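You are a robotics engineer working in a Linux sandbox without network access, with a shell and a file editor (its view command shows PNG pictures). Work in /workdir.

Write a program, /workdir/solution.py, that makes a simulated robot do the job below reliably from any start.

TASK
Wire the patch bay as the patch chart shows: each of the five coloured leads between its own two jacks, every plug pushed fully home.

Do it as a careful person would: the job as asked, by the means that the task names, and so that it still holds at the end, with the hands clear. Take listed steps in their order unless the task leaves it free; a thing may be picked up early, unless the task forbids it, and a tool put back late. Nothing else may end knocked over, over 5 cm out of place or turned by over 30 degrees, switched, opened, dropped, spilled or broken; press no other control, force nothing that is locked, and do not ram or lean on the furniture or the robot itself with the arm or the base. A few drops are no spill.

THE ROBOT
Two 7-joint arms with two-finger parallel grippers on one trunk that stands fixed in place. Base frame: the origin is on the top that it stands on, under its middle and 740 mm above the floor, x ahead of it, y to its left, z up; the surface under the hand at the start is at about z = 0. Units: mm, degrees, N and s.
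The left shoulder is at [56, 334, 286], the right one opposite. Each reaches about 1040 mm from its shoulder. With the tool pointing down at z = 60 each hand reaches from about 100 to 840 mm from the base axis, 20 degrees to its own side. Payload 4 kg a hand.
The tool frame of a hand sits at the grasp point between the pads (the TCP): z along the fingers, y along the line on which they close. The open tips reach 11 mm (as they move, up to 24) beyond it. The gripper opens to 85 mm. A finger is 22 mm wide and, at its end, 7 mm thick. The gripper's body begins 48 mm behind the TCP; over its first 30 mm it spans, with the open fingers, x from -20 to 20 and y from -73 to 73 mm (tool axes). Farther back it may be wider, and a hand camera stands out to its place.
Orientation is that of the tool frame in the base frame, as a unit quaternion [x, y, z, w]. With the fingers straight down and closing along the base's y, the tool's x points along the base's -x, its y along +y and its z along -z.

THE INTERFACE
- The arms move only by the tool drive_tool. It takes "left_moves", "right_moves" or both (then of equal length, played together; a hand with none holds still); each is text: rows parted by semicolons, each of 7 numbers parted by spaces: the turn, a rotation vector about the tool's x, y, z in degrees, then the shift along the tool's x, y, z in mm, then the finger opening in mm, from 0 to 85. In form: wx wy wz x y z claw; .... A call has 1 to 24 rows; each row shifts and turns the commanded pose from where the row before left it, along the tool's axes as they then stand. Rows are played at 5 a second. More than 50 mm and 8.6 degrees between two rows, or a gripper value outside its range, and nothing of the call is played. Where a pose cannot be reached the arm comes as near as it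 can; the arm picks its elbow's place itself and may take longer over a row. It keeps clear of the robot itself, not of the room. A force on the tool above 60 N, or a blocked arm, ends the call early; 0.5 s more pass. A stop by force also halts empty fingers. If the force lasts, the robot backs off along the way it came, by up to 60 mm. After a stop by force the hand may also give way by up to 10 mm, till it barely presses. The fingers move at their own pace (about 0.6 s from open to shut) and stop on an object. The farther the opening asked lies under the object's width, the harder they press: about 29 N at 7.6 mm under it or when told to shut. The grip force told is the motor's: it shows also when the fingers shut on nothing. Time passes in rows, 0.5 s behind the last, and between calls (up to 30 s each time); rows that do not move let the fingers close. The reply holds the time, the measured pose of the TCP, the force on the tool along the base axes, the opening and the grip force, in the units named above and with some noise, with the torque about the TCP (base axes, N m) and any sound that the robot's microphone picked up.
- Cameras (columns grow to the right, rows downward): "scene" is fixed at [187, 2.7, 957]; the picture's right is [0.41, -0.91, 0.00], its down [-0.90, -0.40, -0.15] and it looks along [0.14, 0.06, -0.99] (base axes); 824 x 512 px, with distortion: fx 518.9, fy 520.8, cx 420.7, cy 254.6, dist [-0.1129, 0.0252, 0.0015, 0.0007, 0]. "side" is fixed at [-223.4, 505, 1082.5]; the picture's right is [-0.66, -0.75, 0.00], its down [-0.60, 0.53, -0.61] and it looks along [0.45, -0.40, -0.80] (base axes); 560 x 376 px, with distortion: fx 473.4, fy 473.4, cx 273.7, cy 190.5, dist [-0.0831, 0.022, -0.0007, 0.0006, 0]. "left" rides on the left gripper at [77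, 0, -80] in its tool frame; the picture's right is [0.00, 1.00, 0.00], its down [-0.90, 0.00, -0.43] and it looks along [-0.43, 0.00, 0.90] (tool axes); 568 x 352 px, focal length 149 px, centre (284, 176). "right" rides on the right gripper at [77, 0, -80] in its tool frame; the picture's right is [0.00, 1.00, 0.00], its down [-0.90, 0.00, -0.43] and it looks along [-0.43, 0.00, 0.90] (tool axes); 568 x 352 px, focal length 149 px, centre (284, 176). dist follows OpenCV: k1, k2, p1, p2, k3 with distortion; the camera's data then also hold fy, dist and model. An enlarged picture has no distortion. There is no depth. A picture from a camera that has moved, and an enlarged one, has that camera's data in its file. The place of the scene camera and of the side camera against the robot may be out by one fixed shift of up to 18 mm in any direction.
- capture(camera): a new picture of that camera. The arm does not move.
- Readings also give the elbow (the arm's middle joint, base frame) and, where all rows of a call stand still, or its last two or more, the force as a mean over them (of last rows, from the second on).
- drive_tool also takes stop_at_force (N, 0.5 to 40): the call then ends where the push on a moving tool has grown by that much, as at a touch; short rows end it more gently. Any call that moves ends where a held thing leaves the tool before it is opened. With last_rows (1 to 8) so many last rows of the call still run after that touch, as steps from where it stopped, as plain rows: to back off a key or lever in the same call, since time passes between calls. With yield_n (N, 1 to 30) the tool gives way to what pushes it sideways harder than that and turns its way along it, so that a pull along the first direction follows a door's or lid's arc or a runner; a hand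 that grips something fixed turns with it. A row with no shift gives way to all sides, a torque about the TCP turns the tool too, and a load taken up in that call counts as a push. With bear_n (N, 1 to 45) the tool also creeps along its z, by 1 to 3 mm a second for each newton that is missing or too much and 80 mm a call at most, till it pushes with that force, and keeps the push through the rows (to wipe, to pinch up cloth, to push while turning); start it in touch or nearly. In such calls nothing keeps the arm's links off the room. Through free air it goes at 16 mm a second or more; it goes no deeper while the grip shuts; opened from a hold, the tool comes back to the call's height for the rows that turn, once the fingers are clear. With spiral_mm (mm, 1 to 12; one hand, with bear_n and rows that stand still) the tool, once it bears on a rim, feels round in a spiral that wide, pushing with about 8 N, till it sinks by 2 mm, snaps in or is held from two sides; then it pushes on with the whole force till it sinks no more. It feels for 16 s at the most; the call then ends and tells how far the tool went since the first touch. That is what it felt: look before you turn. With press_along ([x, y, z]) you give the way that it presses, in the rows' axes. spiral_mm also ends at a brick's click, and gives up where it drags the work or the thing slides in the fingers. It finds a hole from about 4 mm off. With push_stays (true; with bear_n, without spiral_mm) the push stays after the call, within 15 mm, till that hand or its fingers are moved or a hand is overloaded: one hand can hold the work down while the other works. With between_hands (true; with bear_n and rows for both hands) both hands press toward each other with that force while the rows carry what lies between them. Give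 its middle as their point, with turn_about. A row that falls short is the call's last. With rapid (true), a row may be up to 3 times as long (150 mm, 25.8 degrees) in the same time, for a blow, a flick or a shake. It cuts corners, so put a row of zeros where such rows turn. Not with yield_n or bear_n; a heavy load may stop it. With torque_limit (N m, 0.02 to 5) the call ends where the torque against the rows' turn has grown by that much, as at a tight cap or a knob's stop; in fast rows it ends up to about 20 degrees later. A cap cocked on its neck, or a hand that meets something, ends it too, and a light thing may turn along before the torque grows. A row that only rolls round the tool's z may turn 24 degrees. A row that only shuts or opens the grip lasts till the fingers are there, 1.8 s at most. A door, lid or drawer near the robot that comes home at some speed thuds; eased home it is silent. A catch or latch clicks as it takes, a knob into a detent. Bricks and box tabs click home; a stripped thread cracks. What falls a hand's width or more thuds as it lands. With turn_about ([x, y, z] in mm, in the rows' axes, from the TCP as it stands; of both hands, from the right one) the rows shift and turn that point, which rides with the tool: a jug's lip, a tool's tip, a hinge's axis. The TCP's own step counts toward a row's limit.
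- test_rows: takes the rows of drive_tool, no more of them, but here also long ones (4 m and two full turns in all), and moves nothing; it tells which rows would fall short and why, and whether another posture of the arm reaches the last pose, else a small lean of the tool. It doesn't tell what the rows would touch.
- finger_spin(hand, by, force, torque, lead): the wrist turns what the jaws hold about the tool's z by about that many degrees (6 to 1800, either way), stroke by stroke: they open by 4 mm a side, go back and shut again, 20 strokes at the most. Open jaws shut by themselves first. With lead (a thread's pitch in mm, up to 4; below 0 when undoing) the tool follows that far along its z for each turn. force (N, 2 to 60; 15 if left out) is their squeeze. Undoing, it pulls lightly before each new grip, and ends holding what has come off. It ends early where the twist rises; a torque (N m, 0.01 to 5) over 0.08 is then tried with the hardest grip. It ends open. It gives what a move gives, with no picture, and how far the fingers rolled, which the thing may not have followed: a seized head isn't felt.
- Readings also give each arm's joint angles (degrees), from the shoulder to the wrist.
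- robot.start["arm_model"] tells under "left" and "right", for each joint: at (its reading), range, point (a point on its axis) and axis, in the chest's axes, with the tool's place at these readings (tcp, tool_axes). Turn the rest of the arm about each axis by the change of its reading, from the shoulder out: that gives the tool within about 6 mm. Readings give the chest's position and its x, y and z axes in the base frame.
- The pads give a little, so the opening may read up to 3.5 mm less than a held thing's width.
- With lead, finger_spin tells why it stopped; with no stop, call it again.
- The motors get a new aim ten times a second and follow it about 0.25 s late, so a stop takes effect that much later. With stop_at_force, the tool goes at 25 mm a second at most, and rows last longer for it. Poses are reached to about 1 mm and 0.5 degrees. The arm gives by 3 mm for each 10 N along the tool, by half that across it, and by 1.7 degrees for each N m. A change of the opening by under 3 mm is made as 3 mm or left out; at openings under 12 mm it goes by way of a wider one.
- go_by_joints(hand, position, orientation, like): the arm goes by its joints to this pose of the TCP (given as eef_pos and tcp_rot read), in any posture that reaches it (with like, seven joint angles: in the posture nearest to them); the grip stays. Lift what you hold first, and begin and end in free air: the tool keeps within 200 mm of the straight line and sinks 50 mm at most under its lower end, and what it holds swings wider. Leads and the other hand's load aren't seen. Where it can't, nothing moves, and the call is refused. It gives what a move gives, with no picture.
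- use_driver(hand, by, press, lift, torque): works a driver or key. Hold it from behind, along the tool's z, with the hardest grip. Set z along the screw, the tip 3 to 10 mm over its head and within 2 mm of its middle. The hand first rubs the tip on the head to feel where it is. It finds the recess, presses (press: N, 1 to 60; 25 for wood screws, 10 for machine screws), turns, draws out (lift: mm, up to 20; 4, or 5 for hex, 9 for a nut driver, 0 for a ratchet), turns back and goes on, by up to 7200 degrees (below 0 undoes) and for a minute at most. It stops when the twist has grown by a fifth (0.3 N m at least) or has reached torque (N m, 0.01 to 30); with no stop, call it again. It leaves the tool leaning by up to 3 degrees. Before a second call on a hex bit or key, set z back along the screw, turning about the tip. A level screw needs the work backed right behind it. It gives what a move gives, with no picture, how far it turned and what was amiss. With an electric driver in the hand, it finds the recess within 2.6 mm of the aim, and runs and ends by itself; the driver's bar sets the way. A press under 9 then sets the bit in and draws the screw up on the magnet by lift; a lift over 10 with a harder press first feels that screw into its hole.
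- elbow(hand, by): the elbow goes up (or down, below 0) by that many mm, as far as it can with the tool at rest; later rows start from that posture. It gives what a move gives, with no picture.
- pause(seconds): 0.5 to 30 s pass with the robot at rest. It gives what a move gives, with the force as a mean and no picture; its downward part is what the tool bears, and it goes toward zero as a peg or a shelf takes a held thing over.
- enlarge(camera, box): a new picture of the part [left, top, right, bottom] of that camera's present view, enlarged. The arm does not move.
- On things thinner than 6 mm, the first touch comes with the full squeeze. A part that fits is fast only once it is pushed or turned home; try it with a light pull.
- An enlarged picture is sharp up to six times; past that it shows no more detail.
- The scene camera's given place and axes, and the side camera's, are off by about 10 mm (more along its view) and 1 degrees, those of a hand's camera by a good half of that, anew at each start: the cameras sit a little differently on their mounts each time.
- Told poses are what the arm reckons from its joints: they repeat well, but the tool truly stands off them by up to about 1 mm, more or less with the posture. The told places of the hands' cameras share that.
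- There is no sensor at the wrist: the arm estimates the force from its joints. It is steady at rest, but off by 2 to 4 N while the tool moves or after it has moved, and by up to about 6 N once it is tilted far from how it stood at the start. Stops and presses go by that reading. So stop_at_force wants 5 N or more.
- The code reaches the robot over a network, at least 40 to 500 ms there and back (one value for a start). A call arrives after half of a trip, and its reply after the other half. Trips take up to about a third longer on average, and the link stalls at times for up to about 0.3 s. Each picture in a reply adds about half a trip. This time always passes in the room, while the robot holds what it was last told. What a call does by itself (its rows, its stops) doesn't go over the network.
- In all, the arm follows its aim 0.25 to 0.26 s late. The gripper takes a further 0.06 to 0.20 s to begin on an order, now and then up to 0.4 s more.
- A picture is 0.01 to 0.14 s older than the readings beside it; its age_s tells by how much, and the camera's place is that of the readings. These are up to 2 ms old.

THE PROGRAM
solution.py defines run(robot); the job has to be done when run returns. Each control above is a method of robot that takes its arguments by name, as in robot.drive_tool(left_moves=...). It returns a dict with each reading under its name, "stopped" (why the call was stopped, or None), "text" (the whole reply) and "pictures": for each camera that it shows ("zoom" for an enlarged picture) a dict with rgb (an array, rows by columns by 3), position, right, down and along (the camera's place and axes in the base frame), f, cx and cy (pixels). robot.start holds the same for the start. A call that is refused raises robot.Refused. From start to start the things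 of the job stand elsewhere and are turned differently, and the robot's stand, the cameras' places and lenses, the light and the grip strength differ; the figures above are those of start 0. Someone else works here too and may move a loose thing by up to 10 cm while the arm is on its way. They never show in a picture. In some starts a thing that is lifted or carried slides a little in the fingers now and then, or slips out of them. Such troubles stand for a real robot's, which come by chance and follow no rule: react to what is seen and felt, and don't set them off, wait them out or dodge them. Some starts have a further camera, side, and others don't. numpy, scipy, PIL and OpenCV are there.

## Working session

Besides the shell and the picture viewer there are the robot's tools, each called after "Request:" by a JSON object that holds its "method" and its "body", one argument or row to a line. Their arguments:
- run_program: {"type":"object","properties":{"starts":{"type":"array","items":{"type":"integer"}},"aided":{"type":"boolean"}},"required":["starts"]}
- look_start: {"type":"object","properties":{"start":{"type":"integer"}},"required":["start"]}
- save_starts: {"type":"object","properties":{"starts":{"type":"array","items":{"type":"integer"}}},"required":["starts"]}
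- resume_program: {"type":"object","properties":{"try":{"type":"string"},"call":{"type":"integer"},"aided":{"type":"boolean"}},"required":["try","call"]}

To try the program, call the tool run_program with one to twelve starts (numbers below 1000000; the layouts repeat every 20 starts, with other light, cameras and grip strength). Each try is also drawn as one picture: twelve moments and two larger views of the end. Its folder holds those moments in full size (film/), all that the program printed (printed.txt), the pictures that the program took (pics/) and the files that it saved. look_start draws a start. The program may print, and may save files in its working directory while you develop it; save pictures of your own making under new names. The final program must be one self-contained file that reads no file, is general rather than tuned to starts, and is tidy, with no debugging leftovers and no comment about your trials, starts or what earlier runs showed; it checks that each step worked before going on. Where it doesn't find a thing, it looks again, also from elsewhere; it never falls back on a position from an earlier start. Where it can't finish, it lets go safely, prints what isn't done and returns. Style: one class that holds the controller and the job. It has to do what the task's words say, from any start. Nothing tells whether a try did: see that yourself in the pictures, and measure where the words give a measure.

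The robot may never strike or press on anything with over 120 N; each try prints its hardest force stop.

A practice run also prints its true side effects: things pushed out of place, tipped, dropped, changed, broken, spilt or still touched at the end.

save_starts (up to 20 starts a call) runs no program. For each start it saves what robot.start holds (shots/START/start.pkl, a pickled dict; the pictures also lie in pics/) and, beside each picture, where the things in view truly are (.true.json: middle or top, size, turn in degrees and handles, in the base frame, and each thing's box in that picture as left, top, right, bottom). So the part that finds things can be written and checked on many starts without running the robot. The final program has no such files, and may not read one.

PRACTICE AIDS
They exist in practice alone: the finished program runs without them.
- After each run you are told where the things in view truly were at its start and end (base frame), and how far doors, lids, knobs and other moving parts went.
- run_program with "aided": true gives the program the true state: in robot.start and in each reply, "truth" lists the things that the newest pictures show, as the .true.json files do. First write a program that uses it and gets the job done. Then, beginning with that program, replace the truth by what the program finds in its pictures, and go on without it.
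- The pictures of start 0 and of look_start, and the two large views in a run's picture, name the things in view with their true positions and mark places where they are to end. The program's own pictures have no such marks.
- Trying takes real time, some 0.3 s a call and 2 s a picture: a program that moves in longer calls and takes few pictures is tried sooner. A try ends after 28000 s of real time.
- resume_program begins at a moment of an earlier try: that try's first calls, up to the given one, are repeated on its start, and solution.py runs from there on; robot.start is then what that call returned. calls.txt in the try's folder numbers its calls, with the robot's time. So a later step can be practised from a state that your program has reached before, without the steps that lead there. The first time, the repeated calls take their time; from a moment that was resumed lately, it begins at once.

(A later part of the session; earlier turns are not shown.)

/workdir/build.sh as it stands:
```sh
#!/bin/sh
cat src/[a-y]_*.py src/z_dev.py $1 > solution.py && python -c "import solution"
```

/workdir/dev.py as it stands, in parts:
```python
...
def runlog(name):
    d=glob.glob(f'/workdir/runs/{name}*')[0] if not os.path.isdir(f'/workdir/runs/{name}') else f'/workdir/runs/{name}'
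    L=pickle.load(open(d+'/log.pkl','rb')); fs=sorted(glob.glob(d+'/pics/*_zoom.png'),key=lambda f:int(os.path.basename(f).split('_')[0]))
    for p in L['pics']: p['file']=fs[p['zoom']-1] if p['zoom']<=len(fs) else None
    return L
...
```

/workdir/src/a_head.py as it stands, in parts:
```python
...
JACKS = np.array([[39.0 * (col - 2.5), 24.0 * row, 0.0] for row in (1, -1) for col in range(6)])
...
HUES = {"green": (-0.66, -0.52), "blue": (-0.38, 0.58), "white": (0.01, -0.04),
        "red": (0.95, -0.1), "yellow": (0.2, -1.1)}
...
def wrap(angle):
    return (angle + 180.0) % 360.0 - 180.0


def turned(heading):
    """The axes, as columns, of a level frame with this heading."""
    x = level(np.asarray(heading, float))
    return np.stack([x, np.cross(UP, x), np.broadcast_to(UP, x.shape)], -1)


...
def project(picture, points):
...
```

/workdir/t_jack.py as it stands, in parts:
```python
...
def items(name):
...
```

View /workdir/v/a.png

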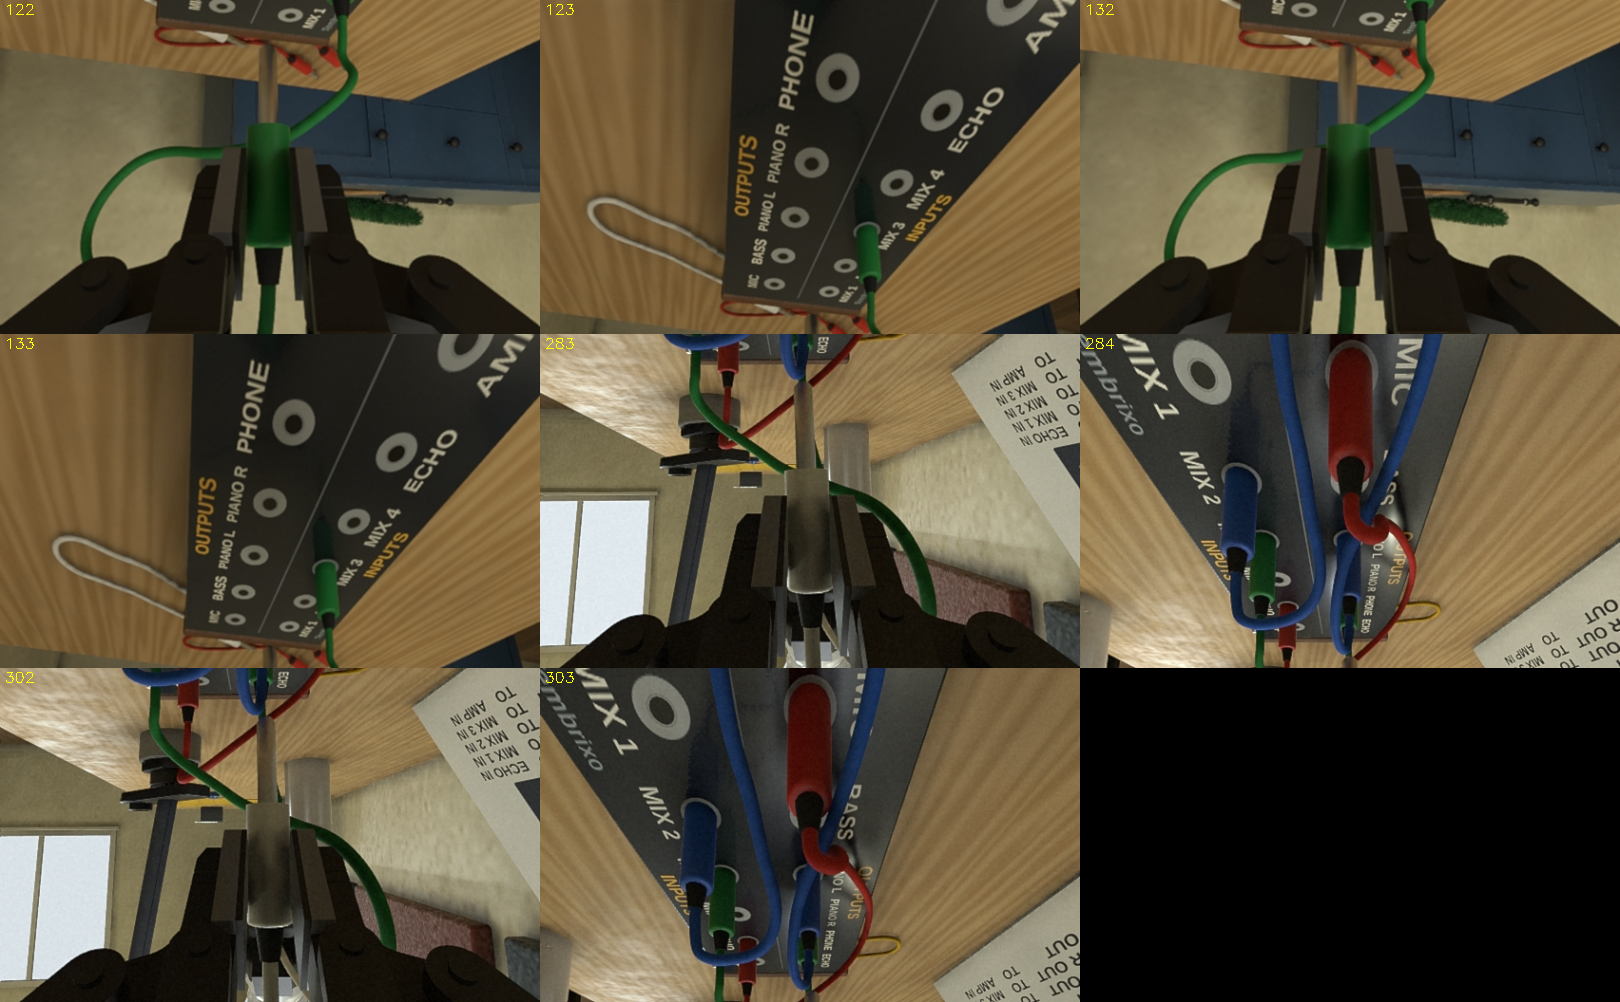

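```bash
cd /workdir; cat > t_loop.py <<'E'
from dev import *
for name in sys.argv[1:]:
    L=runlog(name); print(name); last={}
    for p in L['pics']:
        if not p['truth']: continue
        R=turned(p['bay'][2]); o=np.r_[p['bay'][:2],53]
        for c in HUES:
            pl=[t for t in p['truth'] if t['name']==c+' plug' and abs(t['centre'][2]-60.5)<2 and t['tilt']<4]; ld=[t for t in p['truth'] if t['name']==c+' patch lead']
            if len(pl)==2 and ld:
                m=(np.array(ld[0]['centre'])-o)@R; yaw=[round(wrap(t['yaw']-p['bay'][2])) for t in pl]
                if c not in last or np.linalg.norm(m-last[c])>12:
                    last[c]=m; print('  ',p['call'],c,'mid',m.round(),'top',ld[0]['top_z']-53,'jacks',[int(np.argmin(np.linalg.norm(JACKS[:,:2]-((np.array(t['centre'])-o)@R)[:2],axis=1))) for t in pl],'yaw',yaw,[((np.array(k)-o)@R).round().astype(int).tolist() for k in ld[0]['corners']])
E
python t_loop.py 019_start21 019_start24 017_start21 017_start24 | cut -c1-250
```

```text
019_start21
   147 green mid [-11.  25. 114.] top 176.0 jacks [8, 3] yaw [-139, 23] [[-23, -24, 54], [16, 23, 49], [11, 42, 139], [-49, 53, 155]]
   185 green mid [-25.  12. 109.] top 165.0 jacks [8, 3] yaw [-139, 23] [[-11, -24, 78], [20, 23, 43], [-77, 34, 144], [-76, 31, 155]]
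   201 blue mid [-56.  15. 118.] top 185.0 jacks [7, 2] yaw [-38, 147] [[-59, -26, 49], [-20, 22, 49], [-62, 44, 173], [-88, 15, 172]]
   227 green mid [-18.  24. 109.] top 166.0 jacks [8, 3] yaw [-139, 23] [[-18, -27, 69], [18, 22, 49], [-44, 56, 166], [-64, 55, 142]]
   227 blue mid [-75.  17. 102.] top 149.0 jacks [7, 2] yaw [-38, 147] [[-59, -26, 48], [-20, 22, 43], [-114, 47, 148], [-130, 22, 139]]
   237 blue mid [-85.  25.  57.] top 73.0 jacks [7, 2] yaw [-38, 147] [[-57, -25, 43], [-18, 23, 43], [-136, 63, 53], [-148, 35, 44]]
   249 red mid [-10.  38.  71.] top 93.0 jacks [0, 10] yaw [-45, -173] [[62, -26, 70], [16, 79, 62], [-46, 85, 68], [-100, 25, 43]]
   283 blue mid [-83.  15.  39.] top 68.0 jacks [7, 2] yaw [-38, 146] [[-58, -25, 43], [-19, 24, 43], [-133, 42, 12], [-139, 12, 8]]
   283 red mid [-2. 26. 42.] top 86.0 jacks [0, 10] yaw [-46, -173] [[64, -27, 75], [31, 56, 24], [-94, 32, 55], [-97, 24, 49]]
   336 green mid [ -3.  -6. 121.] top 189.0 jacks [8, 3] yaw [-138, 23] [[-15, -28, 69], [17, 0, 137], [21, 24, 43], [-34, -5, 170]]
   352 green mid [ 54. -28.  58.] top 75.0 jacks [8, 3] yaw [-138, 23] [[111, -65, 44], [111, -65, 44], [20, 23, 43], [-18, -25, 43]]
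   371 green mid [ 36. -15. 106.] top 167.0 jacks [8, 3] yaw [-138, 23] [[83, -41, 148], [83, -41, 148], [17, 25, 65], [-21, -24, 43]]
019_start24
   199 green mid [-32. -43.  42.] top 69.0 jacks [3, 8] yaw [-64, 125] [[-65, -97, 12], [22, 23, 43], [22, 23, 43], [-74, -82, 51]]
   289 blue mid [-57.   0. 123.] top 194.0 jacks [7, 2] yaw [-56, 144] [[-59, -25, 43], [-20, 23, 49], [-20, 23, 49], [-85, -12, 175]]
017_start21
   109 green mid [ 27. -43.  91.] top 121.0 jacks [3, 8] yaw [89, -96] [[61, -95, 120], [78, -85, 104], [21, 24, 43], [-18, -25, 43]]
   118 green mid [-53. -11.  91.] top 136.0 jacks [3, 8] yaw [89, -96] [[-101, -35, 136], [20, 23, 43], [20, 23, 43], [-112, -14, 120]]
   130 green mid [-58.  -3.  54.] top 69.0 jacks [3, 8] yaw [89, -96] [[-122, -12, 64], [20, 23, 43], [20, 23, 43], [-129, 1, 48]]
   157 green mid [-56. -14.  45.] top 67.0 jacks [3, 8] yaw [89, -96] [[-118, -36, 42], [20, 23, 43], [20, 23, 43], [-122, -22, 27]]
   157 blue mid [-14.  49.  40.] top 81.0 jacks [7, 2] yaw [-115, -103] [[-58, -25, 49], [15, 102, 29], [11, 105, 13], [-58, -25, 43]]
   219 white mid [32. 29. 94.] top 141.0 jacks [11, 1] yaw [-59, -10] [[98, -24, 43], [87, 4, 82], [-56, 26, 65], [-58, 24, 43]]
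   342 white mid [37. 37. 64.] top 82.0 jacks [11, 1] yaw [-59, -11] [[99, -25, 54], [62, 80, 79], [47, 88, 67], [-57, 24, 43]]
   342 red mid [-22. -38.  58.] top 78.0 jacks [10, 0] yaw [138, -49] [[-1, -86, 37], [59, -25, 49], [-92, 31, 68], [-96, 24, 43]]
   401 green mid [-67.  36.  46.] top 68.0 jacks [3, 2] yaw [73, -113] [[-130, 27, 46], [16, 51, 43], [16, 51, 43], [-132, 46, 28]]
   401 blue mid [-10.  86.  36.] top 77.0 jacks [1, 2] yaw [-131, -119] [[-72, 27, 43], [32, 128, 21], [27, 132, 5], [-72, 27, 43]]
   401 white mid [37. 58. 60.] top 81.0 jacks [10, 1] yaw [-75, -27] [[77, -18, 49], [72, 93, 72], [60, 104, 59], [-58, 73, 43]]
   401 red mid [-41.   3.  56.] top 76.0 jacks [10, 0] yaw [121, -66] [[-44, -50, 31], [39, -7, 49], [-90, 89, 68], [-96, 84, 43]]
   411 green mid [-57. -14.  46.] top 68.0 jacks [3, 8] yaw [89, -97] [[-114, -40, 46], [19, 24, 43], [19, 24, 43], [-122, -23, 28]]
   411 blue mid [-16.  49.  36.] top 78.0 jacks [7, 2] yaw [-115, -103] [[-58, -24, 43], [12, 102, 21], [7, 105, 6], [-58, -24, 43]]
   411 white mid [36. 36. 64.] top 82.0 jacks [11, 1] yaw [-59, -11] [[98, -26, 54], [61, 80, 79], [44, 87, 69], [-58, 24, 43]]
   411 red mid [-21. -35.  49.] top 74.0 jacks [10, 0] yaw [137, -50] [[14, -73, 32], [57, -25, 43], [-93, 31, 68], [-98, 24, 43]]
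017_start24
   107 green mid [-46.   8. 100.] top 143.0 jacks [3, 8] yaw [114, 117] [[-19, -25, 49], [19, 22, 43], [-96, 35, 141], [-99, 6, 136]]
   140 green mid [-46.  11.  36.] top 67.0 jacks [3, 8] yaw [115, 116] [[-19, -24, 49], [20, 22, 43], [-99, 41, 8], [-100, 13, 3]]
   208 blue mid [-42.  -1. 124.] top 196.0 jacks [2, 7] yaw [-167, 114] [[-63, -27, 76], [-16, 4, 134], [-22, 23, 49], [-67, 5, 169]]
   236 blue mid [-60.  39. 103.] top 150.0 jacks [2, 7] yaw [-168, 113] [[-61, -25, 43], [-22, 23, 76], [-71, 87, 149], [-95, 86, 128]]
   244 blue mid [-97.  24.  70.] top 93.0 jacks [2, 7] yaw [-168, 115] [[-61, -25, 49], [-23, 24, 43], [-149, 64, 74], [-151, 55, 56]]
   345 blue mid [-87.  34.  65.] top 90.0 jacks [2, 7] yaw [-170, 114] [[-58, -21, 43], [-18, 27, 43], [-129, 83, 62], [-129, 65, 41]]
   389 blue mid [-91.  28.  46.] top 68.0 jacks [2, 7] yaw [-168, 116] [[-60, -24, 43], [-21, 25, 43], [-135, 75, 31], [-133, 62, 13]]
   417 red mid [-26. -43.  77.] top 101.0 jacks [0, 10] yaw [154, -149] [[-39, -98, 85], [58, -28, 70], [58, -24, 49], [-97, 24, 43]]
   468 red mid [-26. -49.  67.] top 85.0 jacks [0, 10] yaw [156, -147] [[-42, -105, 67], [55, -35, 72], [57, -25, 43], [-100, 18, 43]]
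   617 blue mid [-93.  29.  34.] top 62.0 jacks [2, 7] yaw [-170, 113] [[-62, -22, 43], [-24, 26, 49], [-137, 77, 21], [-137, 77, 17]]
```

```bash
cd /workdir; sed -n 112,132p runs/019_start21/calls.txt | tr '\n' ';'; echo; sed -n 262,302p runs/019_start21/calls.txt | tr '\n' ';'; cat > x2.py <<'E'


def run(robot):
    s = robot.start; out = []
    print({k: s[k] for k in ("left_eef_pos", "right_eef_pos", "left_contact_force", "right_contact_force", "left_ft_torque", "right_ft_torque", "left_opening", "right_opening")})
    for cam in ("left", "right"):
        r = robot.enlarge(camera=cam, box=[184, 60, 384, 184]); robot.capture(camera=cam)
    for t in r["truth"]: print(t["name"], t["centre"], t.get("tilt"), t.get("corners"))
    for cam in ("scene", "side"):
        p = robot.capture(camera=cam)["pictures"][cam]; p = {k: np.array(v) if isinstance(v, list) else v for k, v in p.items()}
        x, y = project(p, np.array([390.0, 270, 70])); w = 60 if cam == "scene" else 50
        robot.enlarge(camera=cam, box=[int(x - w * 1.5), int(y - w), int(x + w * 1.5), int(y + w)])
E
./build.sh x2.py
```

```text
112 357.2 s drive_tool;113 361.2 s drive_tool;114 363.5 s drive_tool;115 363.8 s enlarge;116 365.0 s enlarge;117 367.4 s drive_tool;118 369.6 s drive_tool;119 372.0 s drive_tool;120 373.0 s drive_tool;121 374.0 s drive_tool;122 375.0 s drive_tool;123 377.2 s drive_tool;124 378.3 s drive_tool;125 378.6 s enlarge;126 379.6 s enlarge;127 382.2 s drive_tool;128 384.4 s drive_tool;129 386.8 s drive_tool;130 387.7 s drive_tool;131 388.7 s drive_tool;132 390.7 s drive_tool;
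262 745.3 s enlarge;263 746.7 s enlarge;264 749.6 s drive_tool;265 752.4 s drive_tool;266 753.4 s drive_tool;267 754.4 s drive_tool;268 756.3 s drive_tool;269 757.3 s drive_tool;270 758.3 s drive_tool;271 760.4 s drive_tool;272 761.4 s drive_tool;273 763.4 s drive_tool;274 764.6 s drive_tool;275 764.9 s enlarge;276 766.2 s enlarge;277 769.0 s drive_tool;278 771.6 s drive_tool;279 772.6 s drive_tool;280 773.6 s drive_tool;281 775.5 s drive_tool;282 776.5 s drive_tool;283 777.7 s drive_tool;284 780.2 s drive_tool;285 781.1 s drive_tool;286 782.1 s drive_tool;287 784.0 s drive_tool;288 785.0 s drive_tool;289 786.1 s drive_tool;290 788.1 s drive_tool;291 789.1 s drive_tool;292 790.9 s drive_tool;293 792.2 s drive_tool;294 792.5 s enlarge;295 793.8 s enlarge;296 796.7 s drive_tool;297 798.9 s drive_tool;298 801.5 s drive_tool;299 802.5 s drive_tool;300 804.7 s drive_tool;301 806.1 s drive_tool;302 807.9 s drive_tool;
```

Request:
{"method": "resume_program", "body": {
  "try": "019_start21",
  "call": 121,
  "aided": true
}}

```text
start 21: the program ran to its end; ended at 356 s after 8 calls; force stops 0; side effects: pb case is still touched; picture: runs/022_start21/film.png
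truly, at the start (base frame, mm): red patch lead middle [521.0, 441.0, 3.0]; red plug middle [476.0, 532.0, 7.0], turned -172.0 degrees; red plug middle [437.0, 526.0, 7.0], turned -172.0 degrees; yellow patch lead middle [305.0, 82.0, 3.0]; yellow plug middle [218.0, 167.0, 7.0], turned -125.0 degrees; yellow plug middle [195.0, 135.0, 7.0], turned -125.0 degrees; blue patch lead middle [218.0, 52.0, 3.0]; blue plug middle [122.0, 127.0, 7.0], turned -118.0 degrees; blue plug middle [103.0, 91.0, 7.0], turned -118.0 degrees; green patch lead middle [533.0, 133.0, 3.0]; green plug middle [428.0, 69.0, 7.0], turned -49.0 degrees; green plug middle [455.0, 39.0, 7.0], turned -49.0 degrees; white patch lead middle [544.0, 294.0, 3.0]; white plug middle [524.0, 414.0, 7.0], turned -161.0 degrees; white plug middle [486.0, 401.0, 7.0], turned -159.0 degrees; patch chart middle [574.0, -30.0, 133.0], turned -134.0 degrees
truly, at the end (base frame, mm): red patch lead middle [521.0, 441.0, 3.0]; red plug middle [476.0, 532.0, 7.0], turned -172.0 degrees; red plug middle [437.0, 526.0, 7.0], turned -172.0 degrees; yellow patch lead middle [305.0, 82.0, 3.0]; yellow plug middle [218.0, 167.0, 7.0], turned -125.0 degrees; yellow plug middle [195.0, 135.0, 7.0], turned -125.0 degrees; blue patch lead middle [218.0, 52.0, 3.0]; blue plug middle [122.0, 127.0, 7.0], turned -118.0 degrees; blue plug middle [103.0, 91.0, 7.0], turned -118.0 degrees; green patch lead middle [524.0, 123.0, 12.0]; green plug middle [441.0, 76.0, 7.0], turned -6.0 degrees; green plug middle [449.0, 19.0, 7.0], turned -46.0 degrees; white patch lead middle [544.0, 294.0, 3.0]; white plug middle [524.0, 414.0, 7.0], turned -161.0 degrees; white plug middle [486.0, 401.0, 7.0], turned -159.0 degrees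; patch bay middle [375.0, 254.0, 27.0], turned -130.0 degrees
{'left_eef_pos': [130.2, 586.9, 400.5], 'right_eef_pos': [371.7, 208.5, 76.4], 'left_contact_force': [1.7, -1.1, 0.0], 'right_contact_force': [-1.6, -2.6, 9.3], 'left_ft_torque': [0.16, 0.23, -0.06], 'right_ft_torque': [-0.17, -0.08, 0.1], 'left_opening': 22.8, 'right_opening': 0.0}
red patch lead [521.0, 441.0, 3.0] None [[442.0, 490.0, 7.0], [443.0, 485.0, 7.0], [574.0, 392.0, 2.0], [590.0, 411.0, 2.0]]
red plug [476.0, 532.0, 7.0] 90 None
red plug [437.0, 526.0, 7.0] 90 None
yellow patch lead [305.0, 82.0, 3.0] None [[247.0, 147.0, 7.0], [224.0, 114.0, 7.0], [355.0, 31.0, 2.0], [373.0, 56.0, 2.0]]
yellow plug [218.0, 167.0, 7.0] 90 None
yellow plug [195.0, 135.0, 7.0] 90 None
blue patch lead [218.0, 52.0, 3.0] None [[154.0, 110.0, 7.0], [135.0, 74.0, 7.0], [271.0, 6.0, 2.0], [285.0, 34.0, 2.0]]
blue plug [122.0, 127.0, 7.0] 90 None
blue plug [103.0, 91.0, 7.0] 90 None
green patch lead [524.0, 123.0, 12.0] None [[445.0, 112.0, 7.0], [475.0, 44.0, 7.0], [588.0, 149.0, 28.0], [574.0, 170.0, 9.0]]
green plug [441.0, 76.0, 7.0] 90 None
green plug [449.0, 19.0, 7.0] 90 None
white patch lead [544.0, 294.0, 3.0] None [[499.0, 367.0, 7.0], [555.0, 222.0, 2.0], [583.0, 234.0, 2.0], [535.0, 380.0, 7.0]]
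white plug [524.0, 414.0, 7.0] 91 None
white plug [486.0, 401.0, 7.0] 90 None
patch bay [375.0, 254.0, 27.0] 0 None
```

Request:
{"method": "resume_program", "body": {
  "try": "019_start21",
  "call": 265,
  "aided": true
}}

```text
start 21: the program ran to its end; ended at 716 s after 8 calls; force stops 2, the hardest at 83 N; side effects: none; picture: runs/023_start21/film.png
truly, at the start (base frame, mm): red patch lead middle [521.0, 441.0, 3.0]; red plug middle [476.0, 532.0, 7.0], turned -172.0 degrees; red plug middle [437.0, 526.0, 7.0], turned -172.0 degrees; yellow patch lead middle [305.0, 82.0, 3.0]; yellow plug middle [218.0, 167.0, 7.0], turned -125.0 degrees; yellow plug middle [195.0, 135.0, 7.0], turned -125.0 degrees; blue patch lead middle [218.0, 52.0, 3.0]; blue plug middle [122.0, 127.0, 7.0], turned -118.0 degrees; blue plug middle [103.0, 91.0, 7.0], turned -118.0 degrees; green patch lead middle [533.0, 133.0, 3.0]; green plug middle [428.0, 69.0, 7.0], turned -49.0 degrees; green plug middle [455.0, 39.0, 7.0], turned -49.0 degrees; white patch lead middle [544.0, 294.0, 3.0]; white plug middle [524.0, 414.0, 7.0], turned -161.0 degrees; white plug middle [486.0, 401.0, 7.0], turned -159.0 degrees; patch chart middle [574.0, -30.0, 133.0], turned -134.0 degrees
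truly, at the end (base frame, mm): red patch lead middle [521.0, 440.0, 3.0]; red plug middle [482.0, 533.0, 7.0], turned -174.0 degrees; red plug middle [437.0, 526.0, 7.0], turned -172.0 degrees; yellow patch lead middle [203.0, 10.0, 3.0]; yellow plug middle [155.0, 122.0, 7.0], turned -151.0 degrees; yellow plug middle [143.0, 112.0, 7.0], turned -157.0 degrees; blue patch lead middle [361.0, 38.0, 4.0]; blue plug middle [456.0, 121.0, 11.0], turned -53.0 degrees; blue plug middle [452.0, 101.0, 15.0], turned -45.0 degrees; green patch lead middle [529.0, 105.0, 11.0]; green plug middle [450.0, 46.0, 7.0], turned -4.0 degrees; green plug middle [455.0, 4.0, 7.0], turned -48.0 degrees; white patch lead middle [544.0, 294.0, 3.0]; white plug middle [524.0, 414.0, 7.0], turned -161.0 degrees; white plug middle [486.0, 401.0, 7.0], turned -159.0 degrees; patch bay middle [311.0, 135.0, 27.0], turned -151.0 degrees
{'left_eef_pos': [443.4, 301.6, 97.6], 'right_eef_pos': [316.6, 142.2, 188.3], 'left_contact_force': [1.9, -0.4, 1.2], 'right_contact_force': [0.3, 0.2, -0.4], 'left_ft_torque': [0.26, 0.16, -0.23], 'right_ft_torque': [-0.3, -0.05, 0.1], 'left_opening': 0.0, 'right_opening': 0.0}
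red patch lead [521.0, 440.0, 3.0] None [[485.0, 498.0, 7.0], [443.0, 485.0, 7.0], [573.0, 389.0, 2.0], [590.0, 408.0, 2.0]]
red plug [482.0, 533.0, 7.0] 90 None
red plug [437.0, 526.0, 7.0] 90 None
yellow patch lead [203.0, 10.0, 3.0] None [[157.0, 79.0, 7.0], [227.0, -58.0, 2.0], [253.0, -42.0, 2.0], [172.0, 90.0, 7.0]]
yellow plug [155.0, 122.0, 7.0] 90 None
yellow plug [143.0, 112.0, 7.0] 90 None
blue patch lead [361.0, 38.0, 4.0] None [[299.0, 7.0, 2.0], [314.0, -15.0, 2.0], [427.0, 76.0, 6.0], [427.0, 99.0, 6.0]]
blue plug [456.0, 121.0, 11.0] 100 None
blue plug [452.0, 101.0, 15.0] 104 None
green patch lead [529.0, 105.0, 11.0] None [[454.0, 87.0, 7.0], [482.0, 28.0, 7.0], [591.0, 137.0, 27.0], [575.0, 157.0, 9.0]]
green plug [450.0, 46.0, 7.0] 90 None
green plug [455.0, 4.0, 7.0] 90 None
white patch lead [544.0, 294.0, 3.0] None [[498.0, 367.0, 7.0], [555.0, 222.0, 2.0], [583.0, 234.0, 2.0], [535.0, 380.0, 7.0]]
white plug [524.0, 414.0, 7.0] 91 None
white plug [486.0, 401.0, 7.0] 90 None
patch bay [311.0, 135.0, 27.0] 0 None
```

Request:
{"method": "resume_program", "body": {
  "try": "019_start21",
  "call": 298,
  "aided": true
}}

```text
start 21: the program ran to its end; ended at 765 s after 8 calls; force stops 0; side effects: pb white lead a is still touched; picture: runs/024_start21/film.png
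truly, at the start (base frame, mm): red patch lead middle [521.0, 441.0, 3.0]; red plug middle [476.0, 532.0, 7.0], turned -172.0 degrees; red plug middle [437.0, 526.0, 7.0], turned -172.0 degrees; yellow patch lead middle [305.0, 82.0, 3.0]; yellow plug middle [218.0, 167.0, 7.0], turned -125.0 degrees; yellow plug middle [195.0, 135.0, 7.0], turned -125.0 degrees; blue patch lead middle [218.0, 52.0, 3.0]; blue plug middle [122.0, 127.0, 7.0], turned -118.0 degrees; blue plug middle [103.0, 91.0, 7.0], turned -118.0 degrees; green patch lead middle [533.0, 133.0, 3.0]; green plug middle [428.0, 69.0, 7.0], turned -49.0 degrees; green plug middle [455.0, 39.0, 7.0], turned -49.0 degrees; white patch lead middle [544.0, 294.0, 3.0]; white plug middle [524.0, 414.0, 7.0], turned -161.0 degrees; white plug middle [486.0, 401.0, 7.0], turned -159.0 degrees; patch chart middle [574.0, -30.0, 133.0], turned -134.0 degrees
truly, at the end (base frame, mm): red patch lead middle [522.0, 440.0, 3.0]; red plug middle [482.0, 533.0, 7.0], turned -174.0 degrees; red plug middle [437.0, 526.0, 7.0], turned -171.0 degrees; yellow patch lead middle [203.0, 10.0, 3.0]; yellow plug middle [155.0, 122.0, 7.0], turned -151.0 degrees; yellow plug middle [143.0, 112.0, 7.0], turned -157.0 degrees; blue patch lead middle [361.0, 38.0, 4.0]; blue plug middle [456.0, 121.0, 11.0], turned -53.0 degrees; blue plug middle [452.0, 101.0, 15.0], turned -45.0 degrees; green patch lead middle [529.0, 105.0, 11.0]; green plug middle [450.0, 46.0, 7.0], turned -4.0 degrees; green plug middle [455.0, 4.0, 7.0], turned -48.0 degrees; white patch lead middle [545.0, 294.0, 3.0]; white plug middle [523.0, 414.0, 8.0], turned -160.0 degrees; white plug middle [486.0, 401.0, 7.0], turned -159.0 degrees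; patch bay middle [311.0, 135.0, 27.0], turned -151.0 degrees
{'left_eef_pos': [443.4, 303.0, 24.2], 'right_eef_pos': [316.7, 142.2, 188.2], 'left_contact_force': [1.1, 0.2, 1.3], 'right_contact_force': [-0.3, 0.1, -0.6], 'left_ft_torque': [0.12, 0.23, -0.13], 'right_ft_torque': [-0.25, -0.05, 0.12], 'left_opening': 0.0, 'right_opening': 0.0}
red patch lead [522.0, 440.0, 3.0] None [[485.0, 498.0, 7.0], [442.0, 490.0, 7.0], [574.0, 390.0, 2.0], [591.0, 409.0, 2.0]]
red plug [482.0, 533.0, 7.0] 90 None
red plug [437.0, 526.0, 7.0] 90 None
yellow patch lead [203.0, 10.0, 3.0] None [[157.0, 79.0, 7.0], [227.0, -58.0, 2.0], [253.0, -42.0, 2.0], [172.0, 90.0, 7.0]]
yellow plug [155.0, 122.0, 7.0] 90 None
yellow plug [143.0, 112.0, 7.0] 90 None
blue patch lead [361.0, 38.0, 4.0] None [[299.0, 7.0, 2.0], [314.0, -15.0, 2.0], [427.0, 76.0, 6.0], [427.0, 99.0, 6.0]]
blue plug [456.0, 121.0, 11.0] 100 None
blue plug [452.0, 101.0, 15.0] 104 None
green patch lead [529.0, 105.0, 11.0] None [[454.0, 87.0, 7.0], [482.0, 28.0, 7.0], [591.0, 137.0, 27.0], [575.0, 157.0, 9.0]]
green plug [450.0, 46.0, 7.0] 90 None
green plug [455.0, 4.0, 7.0] 90 None
white patch lead [545.0, 294.0, 3.0] None [[498.0, 367.0, 7.0], [555.0, 222.0, 2.0], [584.0, 234.0, 2.0], [535.0, 380.0, 6.0]]
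white plug [523.0, 414.0, 8.0] 92 None
white plug [486.0, 401.0, 7.0] 90 None
patch bay [311.0, 135.0, 27.0] 0 None
```

```bash
cd /workdir; ls; wc -l src/*; cat build.sh; cat ed.py
```

```text
base.py
bays.pkl
build.sh
ch.py
charts.pkl
col.py
det.pkl
dev.py
ed.py
exp1.py
exp2.py
exp3.py
exp4.py
exp5.py
feas.py
kin.py
mont.py
off1.py
pairs.pkl
pics
runs
shots
shp.py
solution.py
src
src_onehand
start0
t_c2.py
t_cal.py
t_cal2.py
t_cal3.py
t_col.py
t_d1.py
t_d2.py
t_dbg.py
t_det.py
t_det2.py
t_find.py
t_ft.py
t_h3.py
t_hold.py
t_hold2.py
t_insp.py
t_jack.py
t_lay.py
t_loop.py
t_pair.py
t_plan.py
t_set.py
t_shape.py
t_sw.py
t_wall.py
t_wall2.py
t_wall3.py
tile.py
tr.py
v
vis1.py
x1.py
x2.py
x3.py
   306 src/a_head.py
   261 src/b_arm.py
    77 src/c_move.py
   278 src/d_see.py
   292 src/e_plugs.py
   164 src/f_plan.py
   373 src/g_job.py
   136 src/z_dev.py
    27 src/z_test1.py
  1914 total
#!/bin/sh
cat src/[a-y]_*.py src/z_dev.py $1 > solution.py && python -c "import solution"
def sub(f,old,new,cnt=1):
    f='/workdir/src/'+f; s=open(f).read(); assert old in s,(f,old); open(f,'w').write(s.replace(old,new) if cnt==0 else s.replace(old,new,cnt))
def between(f,a,b,new):
    f='/workdir/src/'+f; s=open(f).read(); i=s.index(a); j=s.index(b,i) if b else len(s); open(f,'w').write(s[:i]+new+s[j:])
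```

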